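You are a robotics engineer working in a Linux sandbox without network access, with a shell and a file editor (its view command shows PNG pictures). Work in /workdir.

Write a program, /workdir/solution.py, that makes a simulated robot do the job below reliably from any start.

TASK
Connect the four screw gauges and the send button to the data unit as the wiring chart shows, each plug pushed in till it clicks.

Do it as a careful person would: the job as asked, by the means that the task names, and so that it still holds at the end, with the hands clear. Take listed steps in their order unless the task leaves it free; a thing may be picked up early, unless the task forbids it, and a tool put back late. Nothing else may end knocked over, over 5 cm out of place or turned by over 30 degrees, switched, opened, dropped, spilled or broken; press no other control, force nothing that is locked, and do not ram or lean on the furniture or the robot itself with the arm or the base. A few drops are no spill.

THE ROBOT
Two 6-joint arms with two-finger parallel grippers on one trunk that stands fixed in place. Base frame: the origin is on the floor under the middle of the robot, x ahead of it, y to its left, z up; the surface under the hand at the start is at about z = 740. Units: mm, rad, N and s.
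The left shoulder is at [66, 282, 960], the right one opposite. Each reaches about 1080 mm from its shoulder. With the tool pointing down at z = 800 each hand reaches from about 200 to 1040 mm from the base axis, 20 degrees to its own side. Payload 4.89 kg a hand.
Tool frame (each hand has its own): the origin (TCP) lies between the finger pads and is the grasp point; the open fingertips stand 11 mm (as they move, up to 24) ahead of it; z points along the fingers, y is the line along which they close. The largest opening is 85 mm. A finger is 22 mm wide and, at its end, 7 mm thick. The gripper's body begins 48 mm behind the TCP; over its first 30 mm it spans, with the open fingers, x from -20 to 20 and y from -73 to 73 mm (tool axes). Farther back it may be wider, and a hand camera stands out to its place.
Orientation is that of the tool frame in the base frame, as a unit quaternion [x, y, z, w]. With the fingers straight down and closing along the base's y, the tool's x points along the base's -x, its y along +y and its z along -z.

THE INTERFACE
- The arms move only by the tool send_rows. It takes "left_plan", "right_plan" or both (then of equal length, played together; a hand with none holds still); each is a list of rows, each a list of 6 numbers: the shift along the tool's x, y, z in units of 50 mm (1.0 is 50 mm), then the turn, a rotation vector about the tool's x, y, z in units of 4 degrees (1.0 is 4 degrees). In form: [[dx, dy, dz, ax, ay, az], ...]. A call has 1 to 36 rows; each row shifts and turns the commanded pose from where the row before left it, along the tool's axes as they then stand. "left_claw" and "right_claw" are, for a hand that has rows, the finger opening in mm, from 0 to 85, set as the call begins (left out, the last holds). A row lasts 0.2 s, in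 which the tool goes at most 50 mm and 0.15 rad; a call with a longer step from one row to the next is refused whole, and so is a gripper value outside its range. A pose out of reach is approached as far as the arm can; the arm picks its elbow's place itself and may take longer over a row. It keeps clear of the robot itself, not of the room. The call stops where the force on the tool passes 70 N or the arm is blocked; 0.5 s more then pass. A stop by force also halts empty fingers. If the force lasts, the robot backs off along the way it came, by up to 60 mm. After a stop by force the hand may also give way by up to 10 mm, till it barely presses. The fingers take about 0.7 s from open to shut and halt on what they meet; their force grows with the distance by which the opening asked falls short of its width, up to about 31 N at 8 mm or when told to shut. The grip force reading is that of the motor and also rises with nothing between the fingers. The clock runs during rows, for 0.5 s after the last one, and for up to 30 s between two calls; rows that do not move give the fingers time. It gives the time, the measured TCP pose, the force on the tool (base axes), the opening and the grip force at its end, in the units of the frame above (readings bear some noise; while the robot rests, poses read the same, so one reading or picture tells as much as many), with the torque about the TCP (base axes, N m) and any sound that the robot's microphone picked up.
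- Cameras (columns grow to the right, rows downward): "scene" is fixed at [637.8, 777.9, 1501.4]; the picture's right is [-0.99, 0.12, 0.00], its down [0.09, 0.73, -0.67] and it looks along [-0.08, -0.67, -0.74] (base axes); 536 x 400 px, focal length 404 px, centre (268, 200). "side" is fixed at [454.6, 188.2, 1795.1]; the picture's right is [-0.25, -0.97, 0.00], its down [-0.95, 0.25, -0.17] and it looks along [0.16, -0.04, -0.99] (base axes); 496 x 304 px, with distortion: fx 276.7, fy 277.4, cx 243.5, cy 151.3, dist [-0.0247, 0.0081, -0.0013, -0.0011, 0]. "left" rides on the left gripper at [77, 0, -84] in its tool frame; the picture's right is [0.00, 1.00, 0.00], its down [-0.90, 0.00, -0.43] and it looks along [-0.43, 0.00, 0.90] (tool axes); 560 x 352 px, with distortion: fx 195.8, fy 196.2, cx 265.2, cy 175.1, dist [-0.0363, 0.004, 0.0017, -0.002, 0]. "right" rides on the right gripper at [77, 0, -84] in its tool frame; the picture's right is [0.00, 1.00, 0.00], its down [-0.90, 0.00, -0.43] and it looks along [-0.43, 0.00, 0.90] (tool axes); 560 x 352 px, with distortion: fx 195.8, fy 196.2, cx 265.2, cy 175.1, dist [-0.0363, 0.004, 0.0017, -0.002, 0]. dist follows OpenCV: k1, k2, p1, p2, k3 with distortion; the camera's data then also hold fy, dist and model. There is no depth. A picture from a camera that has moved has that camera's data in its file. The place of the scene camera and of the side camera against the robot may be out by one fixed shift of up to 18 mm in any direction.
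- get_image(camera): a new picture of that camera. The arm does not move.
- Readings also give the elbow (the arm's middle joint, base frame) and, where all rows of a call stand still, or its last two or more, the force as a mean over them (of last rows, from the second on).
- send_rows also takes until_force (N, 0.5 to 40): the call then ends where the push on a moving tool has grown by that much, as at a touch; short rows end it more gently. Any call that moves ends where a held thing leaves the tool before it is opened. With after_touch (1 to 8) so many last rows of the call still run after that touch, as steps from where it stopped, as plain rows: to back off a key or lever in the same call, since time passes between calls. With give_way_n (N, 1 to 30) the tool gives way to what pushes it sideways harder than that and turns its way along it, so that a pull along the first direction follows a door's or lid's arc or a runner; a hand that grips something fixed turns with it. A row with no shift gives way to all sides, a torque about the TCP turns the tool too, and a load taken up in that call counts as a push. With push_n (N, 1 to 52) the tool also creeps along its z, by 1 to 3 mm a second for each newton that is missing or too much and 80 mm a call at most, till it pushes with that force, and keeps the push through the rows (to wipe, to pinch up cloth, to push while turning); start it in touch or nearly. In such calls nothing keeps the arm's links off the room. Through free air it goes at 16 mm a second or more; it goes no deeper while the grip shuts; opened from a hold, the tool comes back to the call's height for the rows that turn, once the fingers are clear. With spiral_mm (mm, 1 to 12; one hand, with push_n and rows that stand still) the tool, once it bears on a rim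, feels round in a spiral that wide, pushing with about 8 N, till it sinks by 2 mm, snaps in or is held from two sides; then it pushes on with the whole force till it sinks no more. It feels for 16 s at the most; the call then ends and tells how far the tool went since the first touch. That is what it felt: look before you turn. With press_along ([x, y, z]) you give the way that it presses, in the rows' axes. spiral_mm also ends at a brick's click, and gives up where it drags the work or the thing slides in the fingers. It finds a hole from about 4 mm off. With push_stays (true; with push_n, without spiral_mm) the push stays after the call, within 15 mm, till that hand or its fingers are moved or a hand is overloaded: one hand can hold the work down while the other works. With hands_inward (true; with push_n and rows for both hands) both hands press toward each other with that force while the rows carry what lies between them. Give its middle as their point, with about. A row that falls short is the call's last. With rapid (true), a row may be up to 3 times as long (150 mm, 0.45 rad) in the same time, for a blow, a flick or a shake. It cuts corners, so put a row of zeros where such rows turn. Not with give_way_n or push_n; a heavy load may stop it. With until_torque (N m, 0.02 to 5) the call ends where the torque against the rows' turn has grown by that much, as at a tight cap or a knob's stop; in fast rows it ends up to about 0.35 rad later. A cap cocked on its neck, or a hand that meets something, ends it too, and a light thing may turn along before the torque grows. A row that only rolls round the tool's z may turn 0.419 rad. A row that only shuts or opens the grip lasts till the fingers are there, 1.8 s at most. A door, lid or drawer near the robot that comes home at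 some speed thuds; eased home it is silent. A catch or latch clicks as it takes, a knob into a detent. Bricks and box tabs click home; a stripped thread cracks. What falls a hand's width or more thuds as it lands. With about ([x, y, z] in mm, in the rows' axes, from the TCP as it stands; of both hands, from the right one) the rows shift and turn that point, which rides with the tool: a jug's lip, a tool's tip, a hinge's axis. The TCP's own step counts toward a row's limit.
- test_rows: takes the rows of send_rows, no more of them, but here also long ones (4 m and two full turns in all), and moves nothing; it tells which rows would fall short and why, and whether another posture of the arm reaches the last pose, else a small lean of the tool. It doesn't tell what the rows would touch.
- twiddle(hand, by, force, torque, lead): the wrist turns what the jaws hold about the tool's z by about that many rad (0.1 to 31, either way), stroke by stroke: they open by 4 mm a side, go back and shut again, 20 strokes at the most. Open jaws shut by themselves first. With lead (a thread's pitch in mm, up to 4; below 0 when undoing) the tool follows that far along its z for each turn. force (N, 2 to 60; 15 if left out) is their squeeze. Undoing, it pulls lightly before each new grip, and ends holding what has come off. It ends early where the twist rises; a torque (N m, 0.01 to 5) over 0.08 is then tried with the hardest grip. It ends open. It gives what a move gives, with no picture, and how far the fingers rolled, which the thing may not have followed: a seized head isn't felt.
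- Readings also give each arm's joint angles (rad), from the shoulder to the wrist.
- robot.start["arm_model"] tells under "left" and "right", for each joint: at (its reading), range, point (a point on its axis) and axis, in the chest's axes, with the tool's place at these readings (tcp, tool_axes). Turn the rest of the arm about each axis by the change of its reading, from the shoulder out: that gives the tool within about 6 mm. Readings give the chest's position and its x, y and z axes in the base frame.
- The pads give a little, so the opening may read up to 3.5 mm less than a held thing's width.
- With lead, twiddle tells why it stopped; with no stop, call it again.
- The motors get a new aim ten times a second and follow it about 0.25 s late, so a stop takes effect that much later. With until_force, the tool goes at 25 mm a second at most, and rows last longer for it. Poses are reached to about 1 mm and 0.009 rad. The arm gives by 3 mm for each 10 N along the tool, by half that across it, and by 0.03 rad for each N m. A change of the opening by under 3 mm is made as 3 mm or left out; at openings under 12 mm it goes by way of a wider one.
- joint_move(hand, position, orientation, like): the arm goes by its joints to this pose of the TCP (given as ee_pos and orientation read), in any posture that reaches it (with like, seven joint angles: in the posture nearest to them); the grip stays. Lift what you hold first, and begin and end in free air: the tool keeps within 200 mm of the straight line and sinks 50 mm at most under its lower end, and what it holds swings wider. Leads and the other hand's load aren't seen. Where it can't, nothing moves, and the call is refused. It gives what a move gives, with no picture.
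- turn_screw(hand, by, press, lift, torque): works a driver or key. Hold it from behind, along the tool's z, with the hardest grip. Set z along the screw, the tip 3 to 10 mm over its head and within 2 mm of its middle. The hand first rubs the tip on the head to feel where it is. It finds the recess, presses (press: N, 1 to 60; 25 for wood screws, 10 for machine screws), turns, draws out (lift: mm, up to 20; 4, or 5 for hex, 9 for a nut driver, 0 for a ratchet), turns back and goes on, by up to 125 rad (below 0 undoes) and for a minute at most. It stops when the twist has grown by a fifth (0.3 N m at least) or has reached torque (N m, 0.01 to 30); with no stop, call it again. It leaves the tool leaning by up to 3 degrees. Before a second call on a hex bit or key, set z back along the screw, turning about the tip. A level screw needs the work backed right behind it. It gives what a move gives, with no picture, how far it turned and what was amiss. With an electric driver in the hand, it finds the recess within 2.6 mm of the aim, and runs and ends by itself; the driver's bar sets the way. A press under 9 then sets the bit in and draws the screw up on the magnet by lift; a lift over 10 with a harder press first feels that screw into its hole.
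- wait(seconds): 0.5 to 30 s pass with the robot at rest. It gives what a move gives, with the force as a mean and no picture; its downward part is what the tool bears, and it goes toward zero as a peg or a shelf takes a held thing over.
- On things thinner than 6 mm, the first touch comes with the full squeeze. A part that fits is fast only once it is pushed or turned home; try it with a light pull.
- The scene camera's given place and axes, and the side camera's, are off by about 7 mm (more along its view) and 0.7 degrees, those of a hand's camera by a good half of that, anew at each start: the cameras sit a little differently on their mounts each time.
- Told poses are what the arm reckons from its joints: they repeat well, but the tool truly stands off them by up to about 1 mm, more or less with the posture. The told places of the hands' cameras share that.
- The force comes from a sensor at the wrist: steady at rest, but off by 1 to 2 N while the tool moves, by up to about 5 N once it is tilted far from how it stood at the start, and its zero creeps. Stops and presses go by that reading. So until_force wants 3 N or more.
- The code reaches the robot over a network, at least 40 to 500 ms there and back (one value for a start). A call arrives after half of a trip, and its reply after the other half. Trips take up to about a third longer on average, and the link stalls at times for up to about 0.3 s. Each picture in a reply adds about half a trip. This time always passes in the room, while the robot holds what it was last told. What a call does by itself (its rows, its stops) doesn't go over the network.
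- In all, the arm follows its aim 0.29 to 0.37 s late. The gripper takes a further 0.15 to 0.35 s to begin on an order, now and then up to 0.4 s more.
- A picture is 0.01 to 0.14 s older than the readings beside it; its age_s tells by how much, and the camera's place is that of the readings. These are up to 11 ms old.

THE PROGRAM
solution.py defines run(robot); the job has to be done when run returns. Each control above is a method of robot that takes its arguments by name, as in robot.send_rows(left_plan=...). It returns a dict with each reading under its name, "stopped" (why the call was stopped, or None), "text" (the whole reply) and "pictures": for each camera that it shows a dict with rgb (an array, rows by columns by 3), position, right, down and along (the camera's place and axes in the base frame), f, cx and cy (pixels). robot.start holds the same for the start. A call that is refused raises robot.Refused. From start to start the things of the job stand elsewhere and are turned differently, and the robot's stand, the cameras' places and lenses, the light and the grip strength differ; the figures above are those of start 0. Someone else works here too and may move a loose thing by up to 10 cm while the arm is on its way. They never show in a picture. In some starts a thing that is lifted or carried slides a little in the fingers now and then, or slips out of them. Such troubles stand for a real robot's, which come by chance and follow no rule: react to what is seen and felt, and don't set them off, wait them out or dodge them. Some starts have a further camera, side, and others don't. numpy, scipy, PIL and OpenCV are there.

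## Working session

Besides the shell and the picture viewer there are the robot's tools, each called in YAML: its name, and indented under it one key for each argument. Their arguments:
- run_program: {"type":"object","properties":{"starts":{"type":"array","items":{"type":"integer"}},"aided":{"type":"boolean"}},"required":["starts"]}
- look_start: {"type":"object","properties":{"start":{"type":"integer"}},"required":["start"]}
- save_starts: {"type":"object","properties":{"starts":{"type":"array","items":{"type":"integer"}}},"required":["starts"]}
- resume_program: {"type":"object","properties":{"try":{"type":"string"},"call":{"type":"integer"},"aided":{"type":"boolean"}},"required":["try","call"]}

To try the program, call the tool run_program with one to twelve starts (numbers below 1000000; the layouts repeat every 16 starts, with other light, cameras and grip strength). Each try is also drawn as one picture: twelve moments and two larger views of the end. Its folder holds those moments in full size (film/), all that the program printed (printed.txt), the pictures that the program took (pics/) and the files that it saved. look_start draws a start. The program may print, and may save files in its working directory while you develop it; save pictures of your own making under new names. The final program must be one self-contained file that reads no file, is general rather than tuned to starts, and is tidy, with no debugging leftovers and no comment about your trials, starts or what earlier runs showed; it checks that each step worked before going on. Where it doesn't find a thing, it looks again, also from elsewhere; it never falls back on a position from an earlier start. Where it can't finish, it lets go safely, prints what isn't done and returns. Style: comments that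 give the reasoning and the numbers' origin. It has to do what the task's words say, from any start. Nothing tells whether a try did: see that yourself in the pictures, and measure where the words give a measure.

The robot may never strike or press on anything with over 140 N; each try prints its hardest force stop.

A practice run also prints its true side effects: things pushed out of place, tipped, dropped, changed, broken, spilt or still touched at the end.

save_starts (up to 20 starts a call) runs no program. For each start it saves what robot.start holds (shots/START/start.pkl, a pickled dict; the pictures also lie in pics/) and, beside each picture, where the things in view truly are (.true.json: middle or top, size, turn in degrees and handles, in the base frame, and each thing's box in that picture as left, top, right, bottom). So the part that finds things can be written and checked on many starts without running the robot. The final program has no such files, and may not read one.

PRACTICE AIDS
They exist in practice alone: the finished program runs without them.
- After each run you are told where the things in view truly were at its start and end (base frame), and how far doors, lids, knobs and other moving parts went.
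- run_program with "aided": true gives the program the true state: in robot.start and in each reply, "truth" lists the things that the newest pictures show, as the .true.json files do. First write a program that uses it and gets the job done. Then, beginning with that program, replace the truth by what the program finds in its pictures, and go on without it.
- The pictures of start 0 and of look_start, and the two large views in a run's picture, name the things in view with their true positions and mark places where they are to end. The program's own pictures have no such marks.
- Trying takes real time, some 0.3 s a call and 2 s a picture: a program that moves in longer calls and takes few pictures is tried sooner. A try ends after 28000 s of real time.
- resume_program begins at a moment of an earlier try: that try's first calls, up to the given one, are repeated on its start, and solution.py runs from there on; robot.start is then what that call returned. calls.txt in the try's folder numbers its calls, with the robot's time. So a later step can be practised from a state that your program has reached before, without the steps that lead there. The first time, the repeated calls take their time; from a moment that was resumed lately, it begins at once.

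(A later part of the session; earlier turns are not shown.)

```bash
cd /workdir && sed -n 255,300p src/70_job.py; cat src/55_room.py src/60_plan.py
```

```text
        costs = {spot: self.outlook({plug: spot}).best_order()[0] + way / 200
                 for spot, way in ways.items() if way > min(20 * plug.link.shifts, 70)}
        if min(costs.values(), default=cost) > cost - min(0.5 + 0.4 * plug.link.shifts, 1.3):
            return False
        self.shift(plug, grasp, min(costs, key=costs.get))
        return True

    def try_to_pull(self, link, plug=None):
        """Draw a plug that is hemmed in, or not seen at all, into the open by its cord."""
        boxes, anchors = self.in_the_way(None), self.anchors(link.colour)
        foreign = np.concatenate([self.cords[colour] for colour in COLOURS if colour != link.colour])
        start = anchors[0] if anchors else link.socket

        def away(piece):
            """Roughly the way from the plug to this piece of its cord."""
            return piece.origin - plug.frame.origin if plug else start.origin - piece.origin

        def drawback(piece):
            """Untried and lone pieces come first, and of those the nearest to the plug."""
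            return (1000 * nearness(self.misses, piece, 15, 25) + 300 * nearness(foreign, piece, 0, 22)
                    + np.linalg.norm(away(piece)) * (1 if plug else -1))

        for piece in sorted(straight_pieces(self.cords[link.colour], self.bench), key=drawback):
            # A cord comes down to the bench within 130 mm of a seated plug.
            if (all(np.linalg.norm(piece.origin - end.origin) > 130 for end in anchors)
                    and first_usable([CORD_GRASP], piece, boxes)):
                along = piece.axes[:, 0] * np.sign(piece.axes[:, 0] @ away(piece))
                inward = np.clip(-170 - self.rows["unit"].to_local(piece.origin)[0], -60, 60)
                self.pull(link, piece, 60 * along * (along[0] < 0.5) + inward * self.rows["unit"].axes[:, 0])
                return True
        return False

    def step(self, looked_around):
        """Do the one thing that is best done next."""
        for link in self.links:
            if link.needs_push:
                return self.push_again(link)
        cost, order = self.outlook().best_order()
        plugs = [plug for plug, _ in order]
        hindered = [plug for plug, hindrance in order if hindrance > 0.7 * COVERED]
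        beside = [plug for plug in plugs if plug not in hindered
                  and any(np.linalg.norm(plug.frame.origin - other.frame.origin) < 70 for other in hindered)]
        stuck = [plug for plug in plugs if len(plug.link.failed) >= MOST_FAILURES
                 or not first_usable(FIRM_GRASPS + LIGHT_GRASPS, plug.frame, self.fixed())]
        if (any(self.try_to_shift(plug, cost) for plug in hindered + beside)
                or any(self.try_to_pull(plug.link, plug) for plug in stuck)):


# ---------------------------------------------------------------------------
# Room for the hand
# ---------------------------------------------------------------------------
class Box:
    """A block between two corners in some frame."""

    def __init__(self, frame, low, high):
        self.frame, self.low, self.high = frame, np.array(low, float), np.array(high, float)

    def corners(self):
        return self.frame.to_base(grid(*zip(self.low, self.high)).reshape(-1, 3))

    def distance(self, points):
        """How far the nearest of the points is from the block; below 0 if it lies inside."""
        local = self.frame.to_local(points)
        beyond = np.maximum(self.low - local, local - self.high)
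        return (np.linalg.norm(np.maximum(beyond, 0), axis=1) + np.minimum(beyond.max(axis=1), 0)).min()


def fixture_boxes(rows):
    """The unit's case and the gauges' base plate, blocks and dials."""
    unit, gauges = rows["unit"], rows["gauges"]
    return [Box(unit, [0, -114, -45], [110, 114, 56]),
            Box(gauges, [-6, -142, -45], [120, 142, -30]),
            Box(gauges, [0, -135, -45], [120, 135, 37]),
            Box(gauges, [21, -140, 37], [120, 140, 230])]


PLUG_AXIS = grid(np.arange(-24, 25, 6), 0, 0).reshape(-1, 3)


def plug_boxes(frame):
    """A plug's body, and the pin and sleeve on its axis."""
    return [Box(frame, -PLUG_HALF, PLUG_HALF), Box(frame, [-CORD_EXIT, -3, -3], [24, 3, 3])]


@functools.lru_cache
def hand_outline(opening):
    """Points on the skin of the hand in its tool frame, from the robot's description and pictures."""
    tip, inner = fingertip_reach(opening), opening / 2
    stations = [-100, -70, -24, -10, 0, tip - 7, tip]
    widths = [62, 66, inner + 31, inner + 20, inner + 12, inner + 10, inner + 7]
    points = []
    for z in np.linspace(tip, -100, 26):
        # The pads are 22 mm wide, the inner links 40 mm and the outer links 28 mm.
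        for y in np.linspace(inner, np.interp(z, stations, widths), 3 if z > 0 else 6):
            deep = 11 if z > -10 else 20 if y < inner + 25 else 14
            points += [grid(np.linspace(-deep, deep, 5), [y, -y], z).reshape(-1, 3)]
    angles = np.arange(24) * np.pi / 12
    points += [np.column_stack([45 * np.cos(angles), 45 * np.sin(angles), np.full(24, z)])
               for z in range(-100, -300, -15)]
    points += [grid([-55, 65, 102], np.arange(-30, 31, 15), [-84, -102, -120]).reshape(-1, 3)]   # case, camera
    return np.concatenate(points)


def clearance(tool, opening, boxes):
    """The gap between the hand and the nearest box; boxes far from the fingers cannot be that."""
    points = tool.to_base(hand_outline(round(opening)))
    return min((box.distance(points) for box in boxes if box.distance(tool.origin[None]) < 140), default=np.inf)


def within_reach(hand, tool):
    """Whether the arm gets there, by the link lengths and joint ranges of its model.

    The arms turn about (60, +-420) at a height of 960. The wrist lies 242 mm behind the TCP,
    100 mm ahead of the forearm's end and 127 mm aside; upper arm and forearm span 817 mm.
    The hand rolls 175 degrees either way from the arm's own direction.
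    """
    wrist = tool.to_base([0, 0, -242]) - [60, 420 if hand == "left" else -420, 960]
    radial = np.sqrt(max(wrist[0] ** 2 + wrist[1] ** 2 - 127 ** 2, 0))
    heading = np.arctan2(-tool.axes[0, 1], tool.axes[1, 1])
    roll = np.degrees(heading - np.arctan2(wrist[1], wrist[0]))
    return np.hypot(radial - 100, wrist[2]) < 795 and abs(roll) < 165


def hands_for(*poses):
    return [hand for hand in HANDS if all(within_reach(hand, pose) for pose in poses)]


# ---------------------------------------------------------------------------
# Ways to take a plug
# ---------------------------------------------------------------------------
PLUG_WIDTH = 2 * PLUG_HALF[1]
HOVER = 60.0                 # from this far back along the fingers the plug shows clear of them
CORD_CLEAR = 5.5             # fingertips this high above the bench pass over a 4.5 mm cord
OVER_PLUG = 15.3 * UP        # raised by this they skim a plug's back, below the middle of a cord on it


def withdrawn(tool, distance):
    return tool.shifted(-distance * tool.axes[:, 2])


class Grasp(NamedTuple):
    """The pads on a plug's sides, along mm ahead of its middle, with the hand leaning (degrees)."""
    pitch: float
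    roll: float = 0.0
    along: float = -3.0
    flip: float = 0.0        # 180 puts the camera over the pin instead of the cord

    @property
    def steep(self):
        """Rolling lifts one finger, until at 27 degrees it reaches only 3 mm down the plug's side."""
        return abs(self.roll) > 15

    @property
    def opening(self):
        """3 to 4.5 mm of play a side: enough for the aim, and little enough to keep other cords out."""
        return 22.0 if self.steep else 25.0

    def pose(self, plug, tips=1.5):
        """The tool pose with the fingertips' lowest corner tips above the bench."""
        axes = tool_axes(plug.yaw + self.flip, self.pitch, self.roll)
        corner = np.abs(axes[2, :2]) @ [11, self.opening / 2 + 7]
        depth = (PLUG_HALF[2] - tips - corner) / -axes[2, 2]
        return withdrawn(Frame(plug.to_base([self.along, 0, 0]), axes), fingertip_reach(PLUG_WIDTH) - depth)

    def fits(self, plug, boxes, margin=2.0):
        """Whether the open hand gets down to the plug between these boxes."""
        pose = self.pose(plug)
        return all(clearance(withdrawn(pose, back), self.opening, boxes) > margin for back in (0, 20, 45, 75))


def both_ways(angles):
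    return [sign * angle for angle in angles for sign in (1, -1)]


# A pitch of 20 degrees keeps the hand off the sockets' face and the gauges' dials while it pushes
# a plug in. Its knuckles stand out 66 mm, so beside that face it has to roll away from it.
UPRIGHT = Grasp(20)
CORD_GRASP = Grasp(0, along=0)
FIRM_GRASPS = [UPRIGHT] + [Grasp(20, roll) for roll in both_ways([5, 10])]
# These hold a plug well enough to lay it somewhere else.
LEANS = ([(0, roll) for roll in [0] + both_ways([7, 13, 17, 21, 24, 27])]
         + list(itertools.product(both_ways([30]), [0] + both_ways([10]))))
LIGHT_GRASPS = [Grasp(*lean, along, flip) for along, flip in ((0, 0), (0, 180), (8, 0), (-8, 0)) for lean in LEANS]


def first_usable(grasps, plug, boxes, *poses):
    """The first grasp that fits between the boxes, for a hand that reaches these further poses too."""
    return next((grasp for grasp in grasps if hands_for(grasp.pose(plug), *poses) and grasp.fits(plug, boxes)), None)


def way_past(cords, plug, grasp, boxes):
    """The shift (back, aside) from the plug at which the fingers come down clear of these cords."""
    def caught(shift):
        local = grasp.pose(plug.shifted(plug.axes @ shift)).to_local(cords)
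        return (np.abs(local[:, :2]) < [14, 21]).all(axis=1).sum() + np.linalg.norm(shift) / 3

    for shift in sorted(grid(np.arange(-60, 1, 15), [0, 20, -20, 32, -32], 0).reshape(-1, 3), key=caught):
        if all(grasp.fits(plug.shifted(plug.axes @ stop), boxes) for stop in (shift + OVER_PLUG, shift * [1, 0, 0])):
            return shift
    return np.zeros(3)


def straight_pieces(points, bench):
    """Frames along the straight, lone pieces of a cord that was seen at these points."""
    for point in points[::6]:
        near = points[np.linalg.norm(points - point, axis=1) < 16, :2]
        if len(near) > 12:
            spread, axes = np.linalg.eigh(np.cov(near.T))
            if spread[0] < 2.5 ** 2 and spread[1] > 7 ** 2:
                along = axes[:, 1] * np.sign(axes[0, 1] + 1e-9)
                yield lying(*near.mean(axis=0), np.degrees(np.arctan2(along[1], along[0])), bench)


# ---------------------------------------------------------------------------
# Choosing the order
# ---------------------------------------------------------------------------
CORD_LENGTH = {"red": 460, "blue": 480, "yellow": 340, "white": 360, "black": 230}
# What stands in the way of taking a plug, weighed: a neighbour that the hand has to lean away
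# from, a cord that has to be pushed off first, and no room for the hand at all.
TIGHT, COVERED, NO_ROOM = 0.6, 1.0, 3.0


def cord_course(one, other, stiffness):
    """A cubic curve between two plugs that leaves each along its axis, and its length."""
    t = np.linspace(0, 1, 60)[:, None]
    near, far = [-CORD_EXIT, 0, 0], [-CORD_EXIT - stiffness, 0, 0]
    points = ((1 - t) ** 3 * one.to_base(near) + 3 * t * (1 - t) ** 2 * one.to_base(far)
              + 3 * t ** 2 * (1 - t) * other.to_base(far) + t ** 3 * other.to_base(near))
    return points, np.linalg.norm(np.diff(points, axis=0), axis=1).sum()


def trailing(leader, follower, length):
    """Where a lead's other plug ends up: a cord that falls short drags it along its own axis."""
    for _ in range(50):
        if cord_course(leader, follower, 110)[1] < length:
            break
        follower = follower.shifted(-6 * follower.axes[:, 0])
    return follower


def slack_course(one, other, length):
    """The course of a cord of that length; slack bows it out. It is right to about 25 mm."""
    for stiffness in range(20, 260, 10):
        points, used = cord_course(one, other, stiffness)
        if used > length:
            break
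    return points


def nearness(points, plug, full, none):
    """1 if any of the points lies within full mm of the plug's middle, down to 0 at none mm."""
    return 1 - ramp(np.linalg.norm(points[:, :2] - plug.origin[:2], axis=1).min(initial=none), full, none)


class Outlook:
    """How hard the loose plugs will be to take, depending on the order in which they go in.

    A connected lead arches out over the bench, and a seated plug juts out over it. places holds
    each loose plug's frame, anchors the fixed ends of each lead, and cords the leads as seen.
    """

    def __init__(self, places, anchors, cords, fixed, row):
        self.places, self.anchors, self.cords, self.fixed, self.row = places, anchors, cords, fixed, row
        self.ends = {colour: frozenset(p for p in places if p.colour == colour) for colour in COLOURS}
        for name in ("lead", "way_to_take", "obstacle", "best_order"):
            setattr(self, name, functools.lru_cache(None)(getattr(self, name)))

    def lead(self, colour, done):
        """The frames of a lead's plugs and its cord's course, once the plugs in done are seated."""
        frames = {p: seated(p.link.socket) if p in done else self.places[p] for p in self.ends[colour]}
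        moved = [p for p, frame in frames.items() if frame is not p.frame]
        if not moved or len(frames) + len(self.anchors[colour]) < 2:
            return frames, None
        for plug in frames.keys() - moved:
            frames[plug] = trailing(frames[moved[0]], plug.frame, CORD_LENGTH[colour])
        return frames, slack_course(*frames.values(), *self.anchors[colour], CORD_LENGTH[colour])

    def way_to_take(self, plug, done):
        """The plug's frame, the grasp that the fixed things leave room for, and the cost of that."""
        frame = self.lead(plug.colour, done)[0][plug]
        grasp = first_usable(FIRM_GRASPS, frame, self.fixed, plug.link.pose)
        if grasp:
            return frame, grasp, abs(grasp.roll) / 40
        grasp = first_usable(LIGHT_GRASPS, frame, self.fixed)
        return frame, grasp or UPRIGHT, NO_ROOM if grasp else 2 * NO_ROOM

    def obstacle(self, plug, done, colour, others_done):
        """How much the lead of that colour is in the way of the plug."""
        frame, grasp, _ = self.way_to_take(plug, done)
        frames, course = self.lead(colour, others_done)
        boxes = [box for other, place in frames.items() for box in plug_boxes(place)
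                 if other is not plug and np.linalg.norm(place.origin - frame.origin) < 130]
        if boxes and not grasp.fits(frame, boxes):
            return TIGHT if first_usable(FIRM_GRASPS, frame, self.fixed + boxes) else NO_ROOM
        if colour == plug.colour:
            return 0.0
        if course is not None:
            return COVERED * nearness(course, frame, 12, 42)
        return self.cord_as_seen(plug, frame, colour)

    def cord_as_seen(self, plug, frame, colour):
        """How much the cord of that colour, as it lies now, is in the way of the plug in that frame."""
        if frame is plug.frame and colour in plug.under:
            return COVERED
        return 0.3 * COVERED * nearness(self.cords[colour], frame, 12, 26)

    def hindrance(self, plug, done):
        own = done & self.ends[plug.colour]
        return self.way_to_take(plug, own)[2] + sum(self.obstacle(plug, own, colour, done & ends)
                                                    for colour, ends in self.ends.items())

    def best_order(self, done=frozenset()):
        """The least cost of seating the other plugs, and their order, each with its hindrance."""
        choices = []
        for plug in self.places.keys() - done:
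            cost, order = self.best_order(done | {plug})
            hindrance = self.hindrance(plug, done)
            # Other things equal, near plugs go first: the cord of a far one sweeps over them.
            early = -self.row.to_local(self.places[plug].origin)[0] * len(order) / 5000
            choices.append((cost + hindrance + early, [(plug, hindrance)] + order))
        return min(choices, key=lambda choice: choice[0], default=(0.0, []))
```

```bash
cd /workdir && cat src/40_plugs.py; cat t_black.py
```

```text
# ---------------------------------------------------------------------------
# Finding plugs
# ---------------------------------------------------------------------------
# A plug's frame has its origin in the middle of the body and x along the pin.
PLUG_HALF = np.array([14.0, 8.0, 8.0])
CORD_EXIT = 27.0                     # the sleeve ends this far behind the body's middle
PIN = {colour: 14.0 if colour == "black" else 10.0 for colour in COLOURS}


def circle(x, radius):
    angles = np.arange(10) * np.pi / 5
    return np.column_stack([np.full(10, x), radius * np.cos(angles), radius * np.sin(angles)])


# Convex pieces of a plug: the body with its rounded corners, the sleeve, the cord's first bit.
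PLUG_PIECES = (np.concatenate([grid(*[[-h, h] for h in PLUG_HALF - 1.5 * (1 - np.eye(3)[k])]).reshape(-1, 3)
                               for k in range(3)]),
               np.concatenate([circle(-14, 5.8), circle(-CORD_EXIT, 3.5)]),
               np.concatenate([circle(-CORD_EXIT, 2.3), circle(-34, 2.3)]))
PLUG_BACK = (PLUG_PIECES[0][PLUG_PIECES[0][:, 2] > 0],)


def ramp(value, low, high):
    return np.clip((value - low) / (high - low), 0, 1)


def colour_maps(view, unit):
    """For each lead's colour, how far each pixel shows it (0 to 1; NaN on the hand).

    Exposure and colour cast change from picture to picture, so colours are taken as shares
    of the bench's colour: red 1.5/0.5/0.5, blue 0.6/0.8/1.5, yellow 1.8/1.5/0.5, white 1.4
    to 1.9 in all three, black 0.5.
    """
    bench = unit.to_base(grid(np.arange(-260, -20, 8), np.arange(-300, 600, 8), -SOCKET_HEIGHT))
    seen = view.sample(view.without_hand(view.rgb), bench).reshape(-1, 3)
    seen = seen[np.isfinite(seen).all(axis=1)]
    if len(seen) < 50:
        raise Trouble("the bench is out of view")
    share = view.rgb / np.maximum(np.median(seen, axis=0), 1)
    r, g, b = np.moveaxis(share, 2, 0)
    high, low = share.max(axis=2), share.min(axis=2)
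    # White and black are told by brightness, against the bench's own light and shade nearby.
    shade = cv2.medianBlur(np.clip(g * 100, 80, 130).astype(np.uint8), 71) / 100
    neutral = 1 - ramp((high - low) / (high + 0.1), 0.25, 0.4)
    yellow = ramp((np.minimum(r, g) - b) / (high + 0.15), 0.15, 0.5)
    maps = {"red": ramp((r - np.maximum(g, b)) / (high + 0.15), 0.15, 0.5) * (1 - yellow),
            "blue": ramp((b - np.maximum(r, g)) / (high + 0.15), 0.12, 0.36) * ramp(b, 0.55, 0.8),
            "yellow": yellow,
            "white": ramp(low / shade, 1.08, 1.33) * neutral,
            "black": (1 - ramp(high / shade, 0.55, 0.8)) * neutral}
    hand = view.hand_mask() > 0
    return {colour: np.where(hand, np.nan, image).astype(np.float32) for colour, image in maps.items()}


def inside(outline, pixels):
    """How far (px) pixels lie inside the convex outline of some projected points."""
    sides = ConvexHull(outline, qhull_options="QJ").equations
    return -(pixels @ sides[:, :2].T + sides[:, 2]).max(axis=1)


def silhouette(view, frame, pixels, pieces):
    """How far a plug in that frame covers each pixel, with the lens's soft edge."""
    depth = np.max([inside(view.project(frame.to_base(piece)), pixels) for piece in pieces], axis=0)
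    return 0.5 + 0.5 * np.tanh(depth / 1.1)


class Sighting:
    """The pixels round one supposed plug, to which its pose is fitted."""

    def __init__(self, view, maps, colour, middle, reach, faint_sides=False):
        self.view, self.faint_sides = view, faint_sides
        box = view.project(middle + grid([-reach, reach], [-reach, reach], [-10, 10]).reshape(-1, 3))
        size = view.rgb.shape[1::-1]
        low, high = np.clip(box.min(axis=0), 0, size).astype(int), np.clip(box.max(axis=0), 0, size).astype(int)
        pixels = grid(np.arange(low[0], high[0]), np.arange(low[1], high[1])).reshape(-1, 2)
        ray = middle - view.camera.origin
        pixels = pixels[np.linalg.norm(pixels - view.project(middle), axis=1)
                        < 1.15 * reach * view.focal[0] / (ray @ view.camera.axes[:, 2])]
        columns, rows = pixels.T.astype(int)
        self.shown = maps[colour][rows, columns]
        # Shadows pass for black, so black does not count as something that hides a plug.
        self.foreign = np.max([maps[c][rows, columns] for c in COLOURS if c not in (colour, "black")], axis=0)
        seen = np.isfinite(self.shown)
        self.pixels, self.shown, self.foreign = pixels[seen], self.shown[seen], self.foreign[seen]

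    def expected(self, frame):
        """How far each pixel should show the colour; faint sides may show it or not."""
        whole = silhouette(self.view, frame, self.pixels, PLUG_PIECES)
        if not self.faint_sides:
            return whole
        return np.clip(self.shown, silhouette(self.view, frame, self.pixels, PLUG_BACK + PLUG_PIECES[1:]), whole)

    def misfit(self, frame):
        # Where another lead shows, the plug may well lie under it.
        return (self.expected(frame) - self.shown) * (1 - self.foreign)

    def fit(self, pose, start, spread):
        """The values near start for which the frame pose(values) fits best."""
        start = np.array(start, float)
        return least_squares(lambda x: np.r_[self.misfit(pose(x)), (x - start) / spread], start,
                             x_scale=spread, diff_step=None, max_nfev=25, ftol=1e-4).x

    def quality(self, frame):
        """The overlap (0 to 1) of the body with the colour on it and closely round it."""
        depth = inside(self.view.project(frame.to_base(PLUG_PIECES[0])), self.pixels)
        per_mm = self.view.focal[0] / self.view.camera.to_local(frame.origin)[2]
        weight = (depth > -6 * per_mm) * (1 - self.foreign)
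        model = self.expected(frame)
        either = max((weight * np.maximum(model, self.shown)).sum(), 300 * per_mm ** 2)
        return (weight * np.minimum(model, self.shown)).sum() / either


class Plug:
    """A loose plug as seen on the bench."""

    def __init__(self, colour, frame, quality=1.0, view=None, maps=None):
        self.colour, self.frame, self.quality = colour, frame, quality
        self.view, self.maps = view, maps
        self.under = set()       # the colours of the cords that lie on top of it
        self.link = None         # its place in the wiring

    @property
    def distance(self):
        return np.linalg.norm(self.frame.origin - self.view.camera.origin)

    def shown(self, colour, points):
        """How far its picture shows that colour at these points of the base frame."""
        return np.nan_to_num(self.view.sample(self.maps[colour], points))


def lying(x, y, yaw, bench):
    return Frame([x, y, bench + PLUG_HALF[2]], turn("z", yaw))


def fit_lying_plug(view, maps, colour, middle, bench, headings):
    """The plug that lies near middle, tried from each of the rough headings."""
    # The sides of a white plug can be as grey as the bench that it lies on.
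    sighting = Sighting(view, maps, colour, middle, 36, faint_sides=colour == "white")
    if len(sighting.pixels) < 100:
        return Plug(colour, lying(*middle[:2], 0, bench), 0.0, view, maps)

    def cost(values):
        return (sighting.misfit(lying(*values, bench)) ** 2).sum()

    starts = sorted(([*middle[:2], heading] for heading in headings), key=cost)
    # The body alone looks the same from both ends; only the sleeve tells them apart.
    opposite = [start for start in starts if np.cos(np.radians(start[2] - starts[0][2])) < -0.8]
    fits = [sighting.fit(lambda v: lying(*v, bench), start, [10, 10, 40]) for start in starts[:1] + opposite[:1]]
    frame = lying(*min(fits, key=cost), bench)
    plug = Plug(colour, frame, sighting.quality(frame), view, maps)
    # A cord hides a fifth of the plug's back, but from afar most of that shows as a mixed colour.
    back = frame.to_base(grid(np.arange(-11, 12, 2), np.arange(-5, 6, 2), PLUG_HALF[2]))
    plug.under = {c for c in COLOURS if c != colour and plug.shown(c, back).mean() > 0.04}
    return plug


def cords_round(plug, earlier, colours):
    """Points on the raised parts of these cords round a plug: places where both its pictures show their colour."""
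    points = plug.frame.to_base(grid(np.arange(-90, 30, 2), np.arange(-56, 57, 2), np.arange(6, 40, 2)))
    found = np.zeros(points.shape[:-1], bool)
    for colour in colours:
        found |= np.minimum(plug.shown(colour, points), earlier.shown(colour, points)) > 0.45
    return points[found]


# The part of the bench that is searched, in the unit's frame; the bench ends 290 mm before the unit.
BENCH_GRID = grid(np.arange(-296, 60, 2.0), np.arange(-420, 720, 2.0), -SOCKET_HEIGHT)[:, :, 0]
BEFORE_SOCKETS = BENCH_GRID[..., 0] < 15


def without_boxes(view, maps, boxes):
    """The colour maps with NaN where these known things show."""
    mask = np.zeros(view.rgb.shape[:2], np.uint8)
    for box in boxes:
        corners = box.corners()
        if (view.camera.to_local(corners)[:, 2] > 20).all():
            cv2.fillConvexPoly(mask, cv2.convexHull(np.round(view.project(corners)).astype(np.int32)), 1)
    return {colour: np.where(mask, np.nan, image).astype(np.float32) for colour, image in maps.items()}


def find_plugs(view, maps, unit, colours):
    """The plugs of these colours that lie on the bench: patches of colour thicker than a cord."""
    bench = unit.origin[2] - SOCKET_HEIGHT
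    points = unit.to_base(BENCH_GRID + [0, 0, PLUG_HALF[2]])
    near = BEFORE_SOCKETS & (np.linalg.norm(points - view.camera.origin, axis=-1) < 490)
    disc = (np.hypot(*np.mgrid[-5:6, -5:6]) < 4.6).astype(np.float32)
    plugs = []
    for colour in colours:
        top = np.nan_to_num(view.sample(maps[colour], points))
        thickness = cv2.GaussianBlur(cv2.filter2D(top, -1, disc / disc.sum()), (0, 0), 1.5)
        peaks = (thickness == ndimage.maximum_filter(thickness, 15)) & (thickness > 0.42) & near
        # Anything that fills 44 mm square is bigger than a plug.
        peaks &= cv2.blur(top, (22, 22)) < 0.62
        for middle in points[peaks][np.argsort(-thickness[peaks])[:5]]:
            plugs.append(fit_lying_plug(view, maps, colour, middle, bench, range(0, 360, 20)))
    return plugs


def find_cords(view, maps, unit):
    """For each colour, the points of the bench that its lead covers."""
    points = unit.to_base(BENCH_GRID + [0, 0, 3])
    near = BEFORE_SOCKETS & (np.linalg.norm(points - view.camera.origin, axis=-1) < 420)
    return {colour: points[near & (np.nan_to_num(view.sample(maps[colour], points)) > 0.6)] for colour in COLOURS}


def find_button(view, maps, unit):
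    """The send button's case: the one yellow patch that is far bigger than a plug."""
    points = unit.to_base(BENCH_GRID + [0, 0, 25])
    yellow = (np.nan_to_num(view.sample(maps["yellow"], points)) > 0.5).astype(np.uint8)
    # Closing fills in the black cap; opening wipes out the yellow lead.
    solid = cv2.morphologyEx(yellow, cv2.MORPH_CLOSE, np.ones((19, 19), np.uint8))
    solid = cv2.morphologyEx(solid, cv2.MORPH_OPEN, np.ones((21, 21), np.uint8))
    solid &= np.linalg.norm(points - view.camera.origin, axis=-1) < 490
    labels, count = ndimage.label(solid)
    if not count:
        raise Trouble("the send button is not in view")
    middle = points[labels == 1 + np.argmax(ndimage.sum(yellow, labels, range(1, count + 1)))].mean(axis=0)
    return Box(Frame(middle, unit.axes), [-38, -38, -25], [38, 38, 40])


def seated(socket, out=0.0, roll=0.0):
    """A plug in this socket, out mm short of home; at home its body is 1 mm from the face."""
    return Frame(socket.to_base([-PLUG_HALF[0] - 1 - out, 0, 0]), socket.axes @ turn("x", roll))


def fit_seated_plug(view, maps, colour, socket):
    """How far (mm) the plug in this socket stands out from home, and how well it shows there."""
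    sighting = Sighting(view, maps, colour, seated(socket, 4).origin, 30)
    if len(sighting.pixels) < 100:
        return 0.0, 0.0
    values = sighting.fit(lambda v: seated(socket, *v), [2, 0], [10, 20])
    return values[0], sighting.quality(seated(socket, *values))
from dev import *
import collections
S=collections.defaultdict(list)
def fit2(v,m,m2,c,socket):
    s=Sighting(v,m2,c,seated(socket,4).origin,30)
    if len(s.pixels)<100: return 0,0
    x=s.fit(lambda v:seated(socket,*v),[2,0],[10,20])
    return x[0],Sighting(v,m,c,seated(socket,4).origin,30).quality(seated(socket,max(x[0],0),x[1]))
for f in sorted(glob.glob('runs/02[168]*/views.pkl')):
    if '86' in f: continue
    R=Run(f.split('/')[1])
    for h in HANDS:
        I=[i for i,m in enumerate(R.meta) if m['tag']=='survey' and m['hand']==h]
        for i in (I[0],I[4],I[-1]):
            v=R[i];m=colour_maps(v,R.U);m2=without_boxes(v,m,fixture_boxes(R.rows))
            for l,home in zip(R.links,R.meta[i]['home']):
                if l.row==OWN_ROW[h]: S[l.colour,l.row,bool(home)].append(np.r_[fit_seated_plug(v,m,l.colour,l.socket),fit2(v,m,m2,l.colour,l.socket)])
for k,a in sorted(S.items(),key=lambda k:(k[0][2],k[0])):
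    a=np.array(a)
    if k[2]: print(k,len(a),'out',np.percentile(a[:,0],[0,50,100]),'q',a[:,1].min().round(2),'| out',np.percentile(a[:,2],[0,50,100]),'q',a[:,3].min().round(2))
    else: print(k,len(a),a[:,1].max().round(2),a[:,3].max().round(2))
```

```bash
cd /workdir && cat src/20_fixtures.py src/22_sockets.py src/24_calibrate.py src/30_chart.py; cat hooks.py; cat lb.sh
```

```text
# ---------------------------------------------------------------------------
# Finding the data unit, the gauges and their sockets
# ---------------------------------------------------------------------------
# A row of sockets has its own frame: the origin in the middle of the row, x into the
# sockets, y along the row and z up.
UNIT_SOCKETS = grid(0, UNIT_PITCH * np.arange(2, -3, -1), 0).reshape(-1, 3)
GAUGE_SOCKETS = grid(0, GAUGE_PITCH * np.arange(1.5, -2, -1), 0).reshape(-1, 3)


def search_pattern(view, image, points, pattern, frames):
    """The best of many level poses (x, y, z, yaw) of a pattern of brightnesses, and its score."""
    best = (-1.0, None)
    frames = frames.reshape(-1, 4)
    for yaw in np.unique(frames[:, 3]):
        origins = frames[frames[:, 3] == yaw, :3]
        scores = correlation(view.sample(image, origins[:, None] + points @ turn("z", yaw).T), pattern)
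        if scores.max() > best[0]:
            best = (scores.max(), np.append(origins[scores.argmax()], yaw))
    return best


def around(pose, spans, steps):
    return grid(*[p + np.arange(-s, s + 1e-6, d) for p, s, d in zip(pose, spans, steps)])


def find_unit(view):
    """The data unit's row of sockets, by its blue face with five rings and five labels."""
    light = [(0, y, z) for y in UNIT_SOCKETS[:, 1] for z in (0, 24, 38)]
    light += [(-15, y, -SOCKET_HEIGHT) for y in (-90, -45, 0, 45, 90)]       # the bench in front
    light += [(0, y, z - SOCKET_HEIGHT) for y in (-135, 135) for z in (10,)]  # and beside it
    dark = [(0, y, z) for y in UNIT_PITCH * np.arange(-2.5, 3) for z in (-32, -16, 0, 12)]
    dark += [(0, y, 31) for y in UNIT_PITCH * np.arange(-0.5, 3)]
    dark += [(0, y, z) for y in UNIT_SOCKETS[:, 1] for z in (-25, 50)]
    points = np.array(light + dark, float)
    pattern = np.r_[np.ones(len(light)), np.zeros(len(dark))]
    red, blue = view.rgb[..., 0], view.rgb[..., 2]
    image = view.without_hand(cv2.GaussianBlur(np.minimum((red + 5) / (blue + 5), 1.1), (0, 0), 1.0))
    level = NOMINAL_BENCH + SOCKET_HEIGHT
    anywhere = grid(np.arange(500, 1100, 8), np.arange(-500, 500, 6), level, np.arange(-18, 19, 6))
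    _, pose = search_pattern(view, image, points, pattern, anywhere)
    score, pose = search_pattern(view, image, points, pattern, around(pose, (12, 9, 0, 6), (2, 1.5, 1, 1)))
    return score, Frame(pose[:3], turn("z", pose[3]))


def ring_template(scale):
    """A socket from the front: a dark hole, a grey collar and a light ring of 19 mm."""
    reach = int(7.5 / scale)
    radius = np.hypot(*np.mgrid[-reach:reach + 1, -reach:reach + 1]) * scale
    return cv2.GaussianBlur(np.interp(radius, [2.5, 3.5, 4.5, 5.5], [0, 0.45, 0.55, 1]).astype(np.float32),
                            (0, 0), 1.0 / scale)


def peak(scores):
    """The highest score and its (row, column), between the cells by a parabola."""
    at = np.array(np.unravel_index(np.argmax(scores), scores.shape))
    if (at == 0).any() or (at == np.array(scores.shape) - 1).any():
        return 0.0, at
    r, c = at
    lines = (scores[r - 1:r + 2, c], scores[r, c - 1:c + 2])
    return scores[r, c], at + [0.5 * (a - d) / min(a - 2 * b + d, -1e-9) for a, b, d in lines]


def spot_sockets(view, row, sockets, slack):
    """{index: pixel} of the sockets that show within slack mm of where the row puts them."""
    scale = 0.5
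    template = ring_template(scale)
    image = view.without_hand(view.rgb[..., 1])
    reach = int(slack / scale) + len(template) // 2
    steps = np.arange(-reach, reach + 1) * scale
    found = {}
    for index, socket in enumerate(sockets):
        sight = row.to_base(socket) - view.camera.origin
        distance = np.linalg.norm(sight)
        # Far or grazing views leave too few pixels on the hole.
        if (sight @ row.axes[:, 0]) / distance ** 2 * view.focal[0] < 0.3:
            continue
        patch = view.sample(image, row.to_base(socket + grid(0, steps, steps)[0]))
        if np.isnan(patch).any():
            continue
        score, at = peak(cv2.matchTemplate(patch, template, cv2.TM_CCOEFF_NORMED))
        if score > 0.7:
            y, z = (at + len(template) // 2 - reach) * scale
            found[index] = view.project(row.to_base(socket + [0, y, z]))
    return found


def find_gauges(view, unit):
    """The gauges' row of sockets, by four dark holes in light rings, somewhere beside the unit."""
    circle = np.array([(0, np.cos(a), np.sin(a)) for a in np.arange(8) * np.pi / 4])
    spots = np.concatenate([1.0 * circle[::2], 7.5 * circle])
    points = (GAUGE_SOCKETS[:, None] + spots).reshape(-1, 3)
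    pattern = np.tile(np.r_[np.zeros(4), np.ones(8)], len(GAUGE_SOCKETS))
    image = view.without_hand(cv2.GaussianBlur(view.rgb[..., 1], (0, 0), 0.8))
    guess = np.append(unit.to_base([0, 330, 0]), unit.yaw)
    # The height is left free as well: it takes up the camera's error along its view.
    _, pose = search_pattern(view, image, points, pattern, around(guess, (40, 120, 12, 7.5), (2.5, 2.5, 4, 1.5)))
    score, pose = search_pattern(view, image, points, pattern, around(pose, (4, 4, 3, 1.5), (1, 1, 1, 0.5)))
    return score, Frame(pose[:3], turn("z", pose[3]))


ROW_SOCKETS = {"unit": UNIT_SOCKETS, "gauges": GAUGE_SOCKETS}


def calibrate(views, rows):
    """One hand camera's true mounting and the rows' poses, from pictures taken at different tilts.

    A camera sits up to 9 mm and half a degree off its told place, far more than a socket
    forgives. That offset turns with the hand while the sockets stay, which tells them apart.
    """
    guess = np.concatenate([np.zeros(6)] + [np.append(row.origin, row.yaw) for row in rows.values()])
    spread = np.array([5, 5, 5, 0.01, 0.01, 0.01] + [20, 20, 20, 5] * len(rows))

    def place(values):
        for view in views:
            view.remount(values[:6])
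        return {name: Frame(pose[:3], turn("z", pose[3])) for name, pose in zip(rows, values[6:].reshape(-1, 4))}

    def misfit(values):
        placed = place(values)
        errors = [view.project(placed[name].to_base(ROW_SOCKETS[name][index])) - pixel
                  for view, name, index, pixel in spotted]
        return np.concatenate(errors + [0.3 * (values - guess) / spread])

    values = guess
    for slack in (14, 5):
        spotted = [(view, name, index, pixel) for name, row in place(values).items() for view in views
                   for index, pixel in spot_sockets(view, row, ROW_SOCKETS[name], slack).items()]
        fit = least_squares(misfit, values, loss="soft_l1", f_scale=0.5, x_scale="jac")
        values = fit.x
    if len(spotted) < 3 * len(views) or np.median(np.abs(fit.fun)) > 0.4:
        raise Trouble("the sockets were not seen well enough to measure them")
    return values[:6], place(values)


# ---------------------------------------------------------------------------
# Reading the wiring chart
# ---------------------------------------------------------------------------
# The chart is an A3 sheet leaning back on a stand. Each of its five lines holds a name,
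# a drawn lead and a blue box with the unit's socket; places are mm from the sheet's middle.
CHART_HEIGHT, CHART_LEAN = 206.0, 30.0
CHART_LINES = 78.0 - 48.0 * np.arange(5)
CHART_NAME, CHART_PLUG, CHART_PORT = 131.0, -96.0, -152.0
# The inks of the drawn leads, as a share of the paper's red, green and blue.
INKS = {"red": (0.85, 0.25, 0.27), "blue": (0.27, 0.45, 0.9), "yellow": (1.0, 0.85, 0.22),
        "white": (1.03, 1.03, 1.06), "black": (0.2, 0.2, 0.22)}
COLOURS = tuple(INKS)


def find_chart(view, unit):
    """The sheet's frame, by its column of blue boxes on light paper, and the match's score."""
    light = [(0, y, z) for y in (-185, -152, -119, 0, 131) for z in CHART_LINES - 24]
    light += [(0, y, z) for y in (-202, 200) for z in CHART_LINES]
    light += [(0, y, z + dz) for y in (-45, 10) for z in CHART_LINES for dz in (-13, 13)]
    light += [(0, y, z) for y in (-190, -95, 0, 95, 190) for z in (106, 143)]
    dark = [(0, y, z + dz) for y in (-189, -116) for z in CHART_LINES for dz in (-11, 0, 11)]
    dark += [(0, y, z + dz) for y in (-175, -129) for z in CHART_LINES for dz in (-13, 13)]
    points = np.array(light + dark, float) @ turn("y", CHART_LEAN).T
    pattern = np.r_[np.ones(len(light)), np.zeros(len(dark))]
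    grey = view.rgb.min(axis=2)
    pose = np.append(unit.to_base([300, 0, CHART_HEIGHT - SOCKET_HEIGHT]), unit.yaw)
    for blur, spans, steps in ((1.5, (180, 400, 0, 40), (8, 8, 1, 5)), (0.8, (12, 12, 4, 6), (2, 2, 2, 1.5))):
        image = view.without_hand(cv2.GaussianBlur(grey, (0, 0), blur))
        score, pose = search_pattern(view, image, points, pattern, around(pose, spans, steps))
    return score, Frame(pose[:3], turn("z", pose[3]) @ turn("y", CHART_LEAN))


def cut_out(view, frame, y, z, half_width, half_height, scale):
    """An upright grey picture of a piece of a flat face, at scale mm a pixel."""
    across = np.arange(-int(half_width / scale), int(half_width / scale) + 1) * scale
    down = np.arange(-int(half_height / scale), int(half_height / scale) + 1) * scale
    points = frame.to_base(grid(0, y - across, z - down)[0].transpose(1, 0, 2))
    patch = view.sample(view.without_hand(view.rgb[..., 1]), points)
    if np.isnan(patch).any():
        raise Trouble("a piece of lettering is out of view")
    return patch


def match_lettering(labels, view, chart, column, half_width, sizes, sign):
    """For each label the chart's line that bears the same lettering in that column."""
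    scores = np.zeros((len(labels), len(CHART_LINES)))
    for (i, label), (j, z), size in itertools.product(enumerate(labels), enumerate(CHART_LINES), sizes):
        box = sign * cut_out(view, chart, column, z, half_width, 22, 0.5 * size)
        if box.shape[0] >= label.shape[0] and box.shape[1] >= label.shape[1]:
            fit = cv2.matchTemplate(box, cv2.GaussianBlur(label, (0, 0), 1.0), cv2.TM_CCOEFF_NORMED)
            scores[i, j] = max(scores[i, j], fit.max())
    _, lines = linear_sum_assignment(-scores)
    if (scores.argmax(axis=1) != lines).any() or scores.max(axis=1).min() < 0.5:
        raise Trouble("the chart's lettering does not match the labels clearly")
    return lines


def read_chart(view, chart, gauge_labels, unit_labels):
    """The wiring as a list of (colour, row name, index of the socket in that row).

    The chart's words are compared with the labels on the gauges and on the unit, which are
    set in the same type, about 2.2 and 1.6 to 2 times smaller.
    """
    spot = grid(0, [-4, 0, 4], [-3, 0, 3]).reshape(-1, 3)
    inks = [view.sample(view.rgb, chart.to_base(spot + [0, CHART_PLUG, z])).mean(axis=0)
            / view.sample(view.rgb, chart.to_base(spot + [0, -20, z - 24])).mean(axis=0) for z in CHART_LINES]
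    misfit = np.linalg.norm(np.array(inks)[:, None] - np.array(list(INKS.values())), axis=2)
    if not np.isfinite(misfit).all() or len(set(misfit.argmin(axis=1))) < len(COLOURS):
        raise Trouble("the colours on the chart are unclear")
    colours = [COLOURS[k] for k in misfit.argmin(axis=1)]
    names = match_lettering(gauge_labels, view, chart, CHART_NAME, 64, np.arange(2.0, 2.45, 0.05), 1)
    ports = match_lettering(unit_labels, view, chart, CHART_PORT, 42, np.arange(1.4, 2.15, 0.05), -1)
    return ([(colours[line], "gauges", index) for index, line in enumerate(names)]
            + [(colours[line], "unit", index) for index, line in enumerate(ports)])


def gauge_labels(view, row):
    return [cut_out(view, row, y, 25, 24, 6, 0.5) for y in GAUGE_SOCKETS[:, 1]]


def unit_labels(view, row):
    return [cut_out(view, row, y, 31, 10, 9.5, 0.5) for y in UNIT_SOCKETS[:, 1]]


# ===== DEV HOOKS =====
import pickle as _pk, time as _time
np.set_printoptions(precision=1, suppress=True, linewidth=250)
_LOG = open('log.txt', 'w')
_VIEWS = []
_G = {}
def _log(*a):
    print('%6.1f' % _G['job'].arms.state['t'] if 'job' in _G else '', *a, file=_LOG, flush=True)
_print = print
def print(*a, **k):
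    _print(*a, **k)
    if 'file' not in k: _log('PRINT', *a)
def _true(state, colour):
    t = state.get('truth') or []
    if isinstance(t, dict): t = t.get('things', [])
    return [x for x in t if x['name'] == colour + ' plug']
def _wrap(cls, name, before=None, after=None):
    f = getattr(cls, name)
    def g(self, *a, **k):
        if before: before(self, *a, **k)
        r = f(self, *a, **k)
        if after: after(self, r, *a, **k)
        return r
    setattr(cls, name, g)
def _look(self, hand):
    rep = self.robot.get_image(camera=hand); p = rep['pictures'][hand]
    v = View(p, self.tool(hand), self.opening(hand), self.mount[hand])
    q = dict(p); q['rgb'] = cv2.imencode('.png', np.asarray(p['rgb']))[1]
    _VIEWS.append(dict(hand=hand, pic=q, origin=v.tool.origin, axes=v.tool.axes, opening=v.opening, t=self.state['t'],
                       tag=_G.get('tag'), truth=rep.get('truth'), home=[l.home for l in _G['job'].links]))
    _G['last'] = rep
    _log('   look', len(_VIEWS) - 1, hand, _G.get('tag'))
    return v
Arms.look = _look
def _sent(self, r, **k):
    hands = [h for h in HANDS if h + '_plan' in k]
    if r or self.state.get('heard') or len(hands) == 1:
        h = hands[0]
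        _log('     send', h, len(k[h + '_plan']), {a: b for a, b in k.items() if 'plan' not in a and a != 'press_along'}, self.tool(h).origin,
             'F', np.array(self.state[h + '_wrist_force']), 'w %.1f' % self.opening(h), 'g', self.state[h + '_gripper_force'],
             ('HEARD ' + str(self.state.get('heard'))) if self.state.get('heard') else '', (r or '')[:110],
             [l for l in self.state['text'].split('\n') if 'went since' in l] or '')
_wrap(Arms, 'send', after=_sent)
def _tag(t):
    def f(self, *a, **k):
        _G['job'] = self; _G['tag'] = t
    return f
def _P(p): return '%s(%.0f,%.0f,%.0f q%.2f%s)' % (p.colour, *_G['job'].rows['unit'].to_local(p.frame.origin)[:2], p.frame.yaw, p.quality, ' under ' + ','.join(p.under) if p.under else '')
_wrap(Job, '__init__', after=lambda self, r, *a: _tag('prep')(self))
_wrap(Job, 'prepare', after=lambda self, r: _log('rows', [(n, f.origin, round(f.yaw, 2)) for n, f in self.rows.items()], 'mount', [m[:3] for m in self.arms.mount.values()],
      'button', self.rows['unit'].to_local(self.button.frame.origin), [(l.colour, l.row[0], l.index) for l in self.links]))
_wrap(Job, 'survey', before=_tag('survey'), after=lambda self, r, *a: _log('SURVEY', ' '.join(_P(p) for p in self.loose), '||', ' '.join(_G.pop('hm', []))))
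_wrap(Link, 'note', after=lambda l, _, *r: _G.setdefault('hm', []).append('%s%s:%.1f/%.0f%s' % (l.colour[:3], l.row[0], r[0], r[1] * 100, '' if l.home else '!')))
_wrap(Job, 'shift', before=lambda self, p, g, s: _log('SHIFT', _P(p), tuple(g), 'to', self.rows['unit'].to_local(s.origin)[:2]))
_wrap(Job, 'connect', before=lambda self, p, g: _log('CONNECT', _P(p), p.link.row, p.link.index, tuple(g)))
def _err(self, p):
    T = _true(_G['last'], p.colour)
    if not T: return ''
    c = p.frame.to_base([0 if p.colour == 'black' else -2, 0, 0])
    t = min(T, key=lambda t: np.linalg.norm(t['centre'] - c))
    return 'err %s tilt %s' % (c - t['centre'], t.get('tilt'))
_wrap(Job, 'look_closely', before=_tag('hover'), after=lambda self, r, h, p: _log('   close', _P(p), _err(self, p), 'over', len(r)))
_wp = way_past
def way_past(*a):
    r = _wp(*a); _log('   BRUSH', r); return r
def _held(self, hand, hold, link):
    _G['tag'] = 'held'; self.arms.look(hand)
    p = Plug(link.colour, self.held(hand, hold)); _log('   held', _err(self, p))
_wrap(Job, 'insert', before=_held)
_wrap(Job, 'push_again', before=lambda self, l: _log('PUSH AGAIN', l, l.out))
_wrap(Job, 'put_down', before=lambda self, *a: _log('PUT DOWN'))
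_wrap(Job, 'push', after=lambda self, r, *a, **k: _G.__setitem__('pushes', _G.get('pushes', 0) + 1))
_wrap(Job, 'shift', before=lambda self, *a: _G.__setitem__('shifts', _G.get('shifts', 0) + 1))
def _order(self, **k):
    c, o = self.outlook().best_order()
    _log('   order %.1f' % c, ' '.join('%s%s:%.1f' % (p.colour[:3], p.link.row[0], h) for p, h in o))
_wrap(Job, 'step', before=_order)
_wrap(Job, 'pull', before=lambda self, l, p, s: _log('PULL', l.colour, self.rows['unit'].to_local(p.origin)[:2], round(p.yaw), s))
_run = run
def run(robot):
    try:
        _run(robot)
    finally:
        j = _G['job']
        _pk.dump(dict(views=_VIEWS, mount=j.arms.mount, rows={n: (f.origin, f.axes) for n, f in j.rows.items()},
                      button=j.button.frame.origin if j.button else None,
                      links=[(l.colour, l.row, l.index) for l in j.links]), open('views.pkl', 'wb'))
        _print('t', j.arms.state['t'], 'pics', len(_VIEWS), 'pushes', _G.get('pushes'), 'shifts', _G.get('shifts'), 'tries', [l.tries for l in j.links], 'cpu %.0f' % _time.process_time())
#!/bin/bash
# very brief log
./lg.sh $1 400 | sed 's/ q[0-9]*//g; s/||.*//; s/, 0.0, -3.0, 0.0//; s/, -3.0, 0.0//' | grep -v "held err\|close .* over 0$" | cut -c1-${2:-170}
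```

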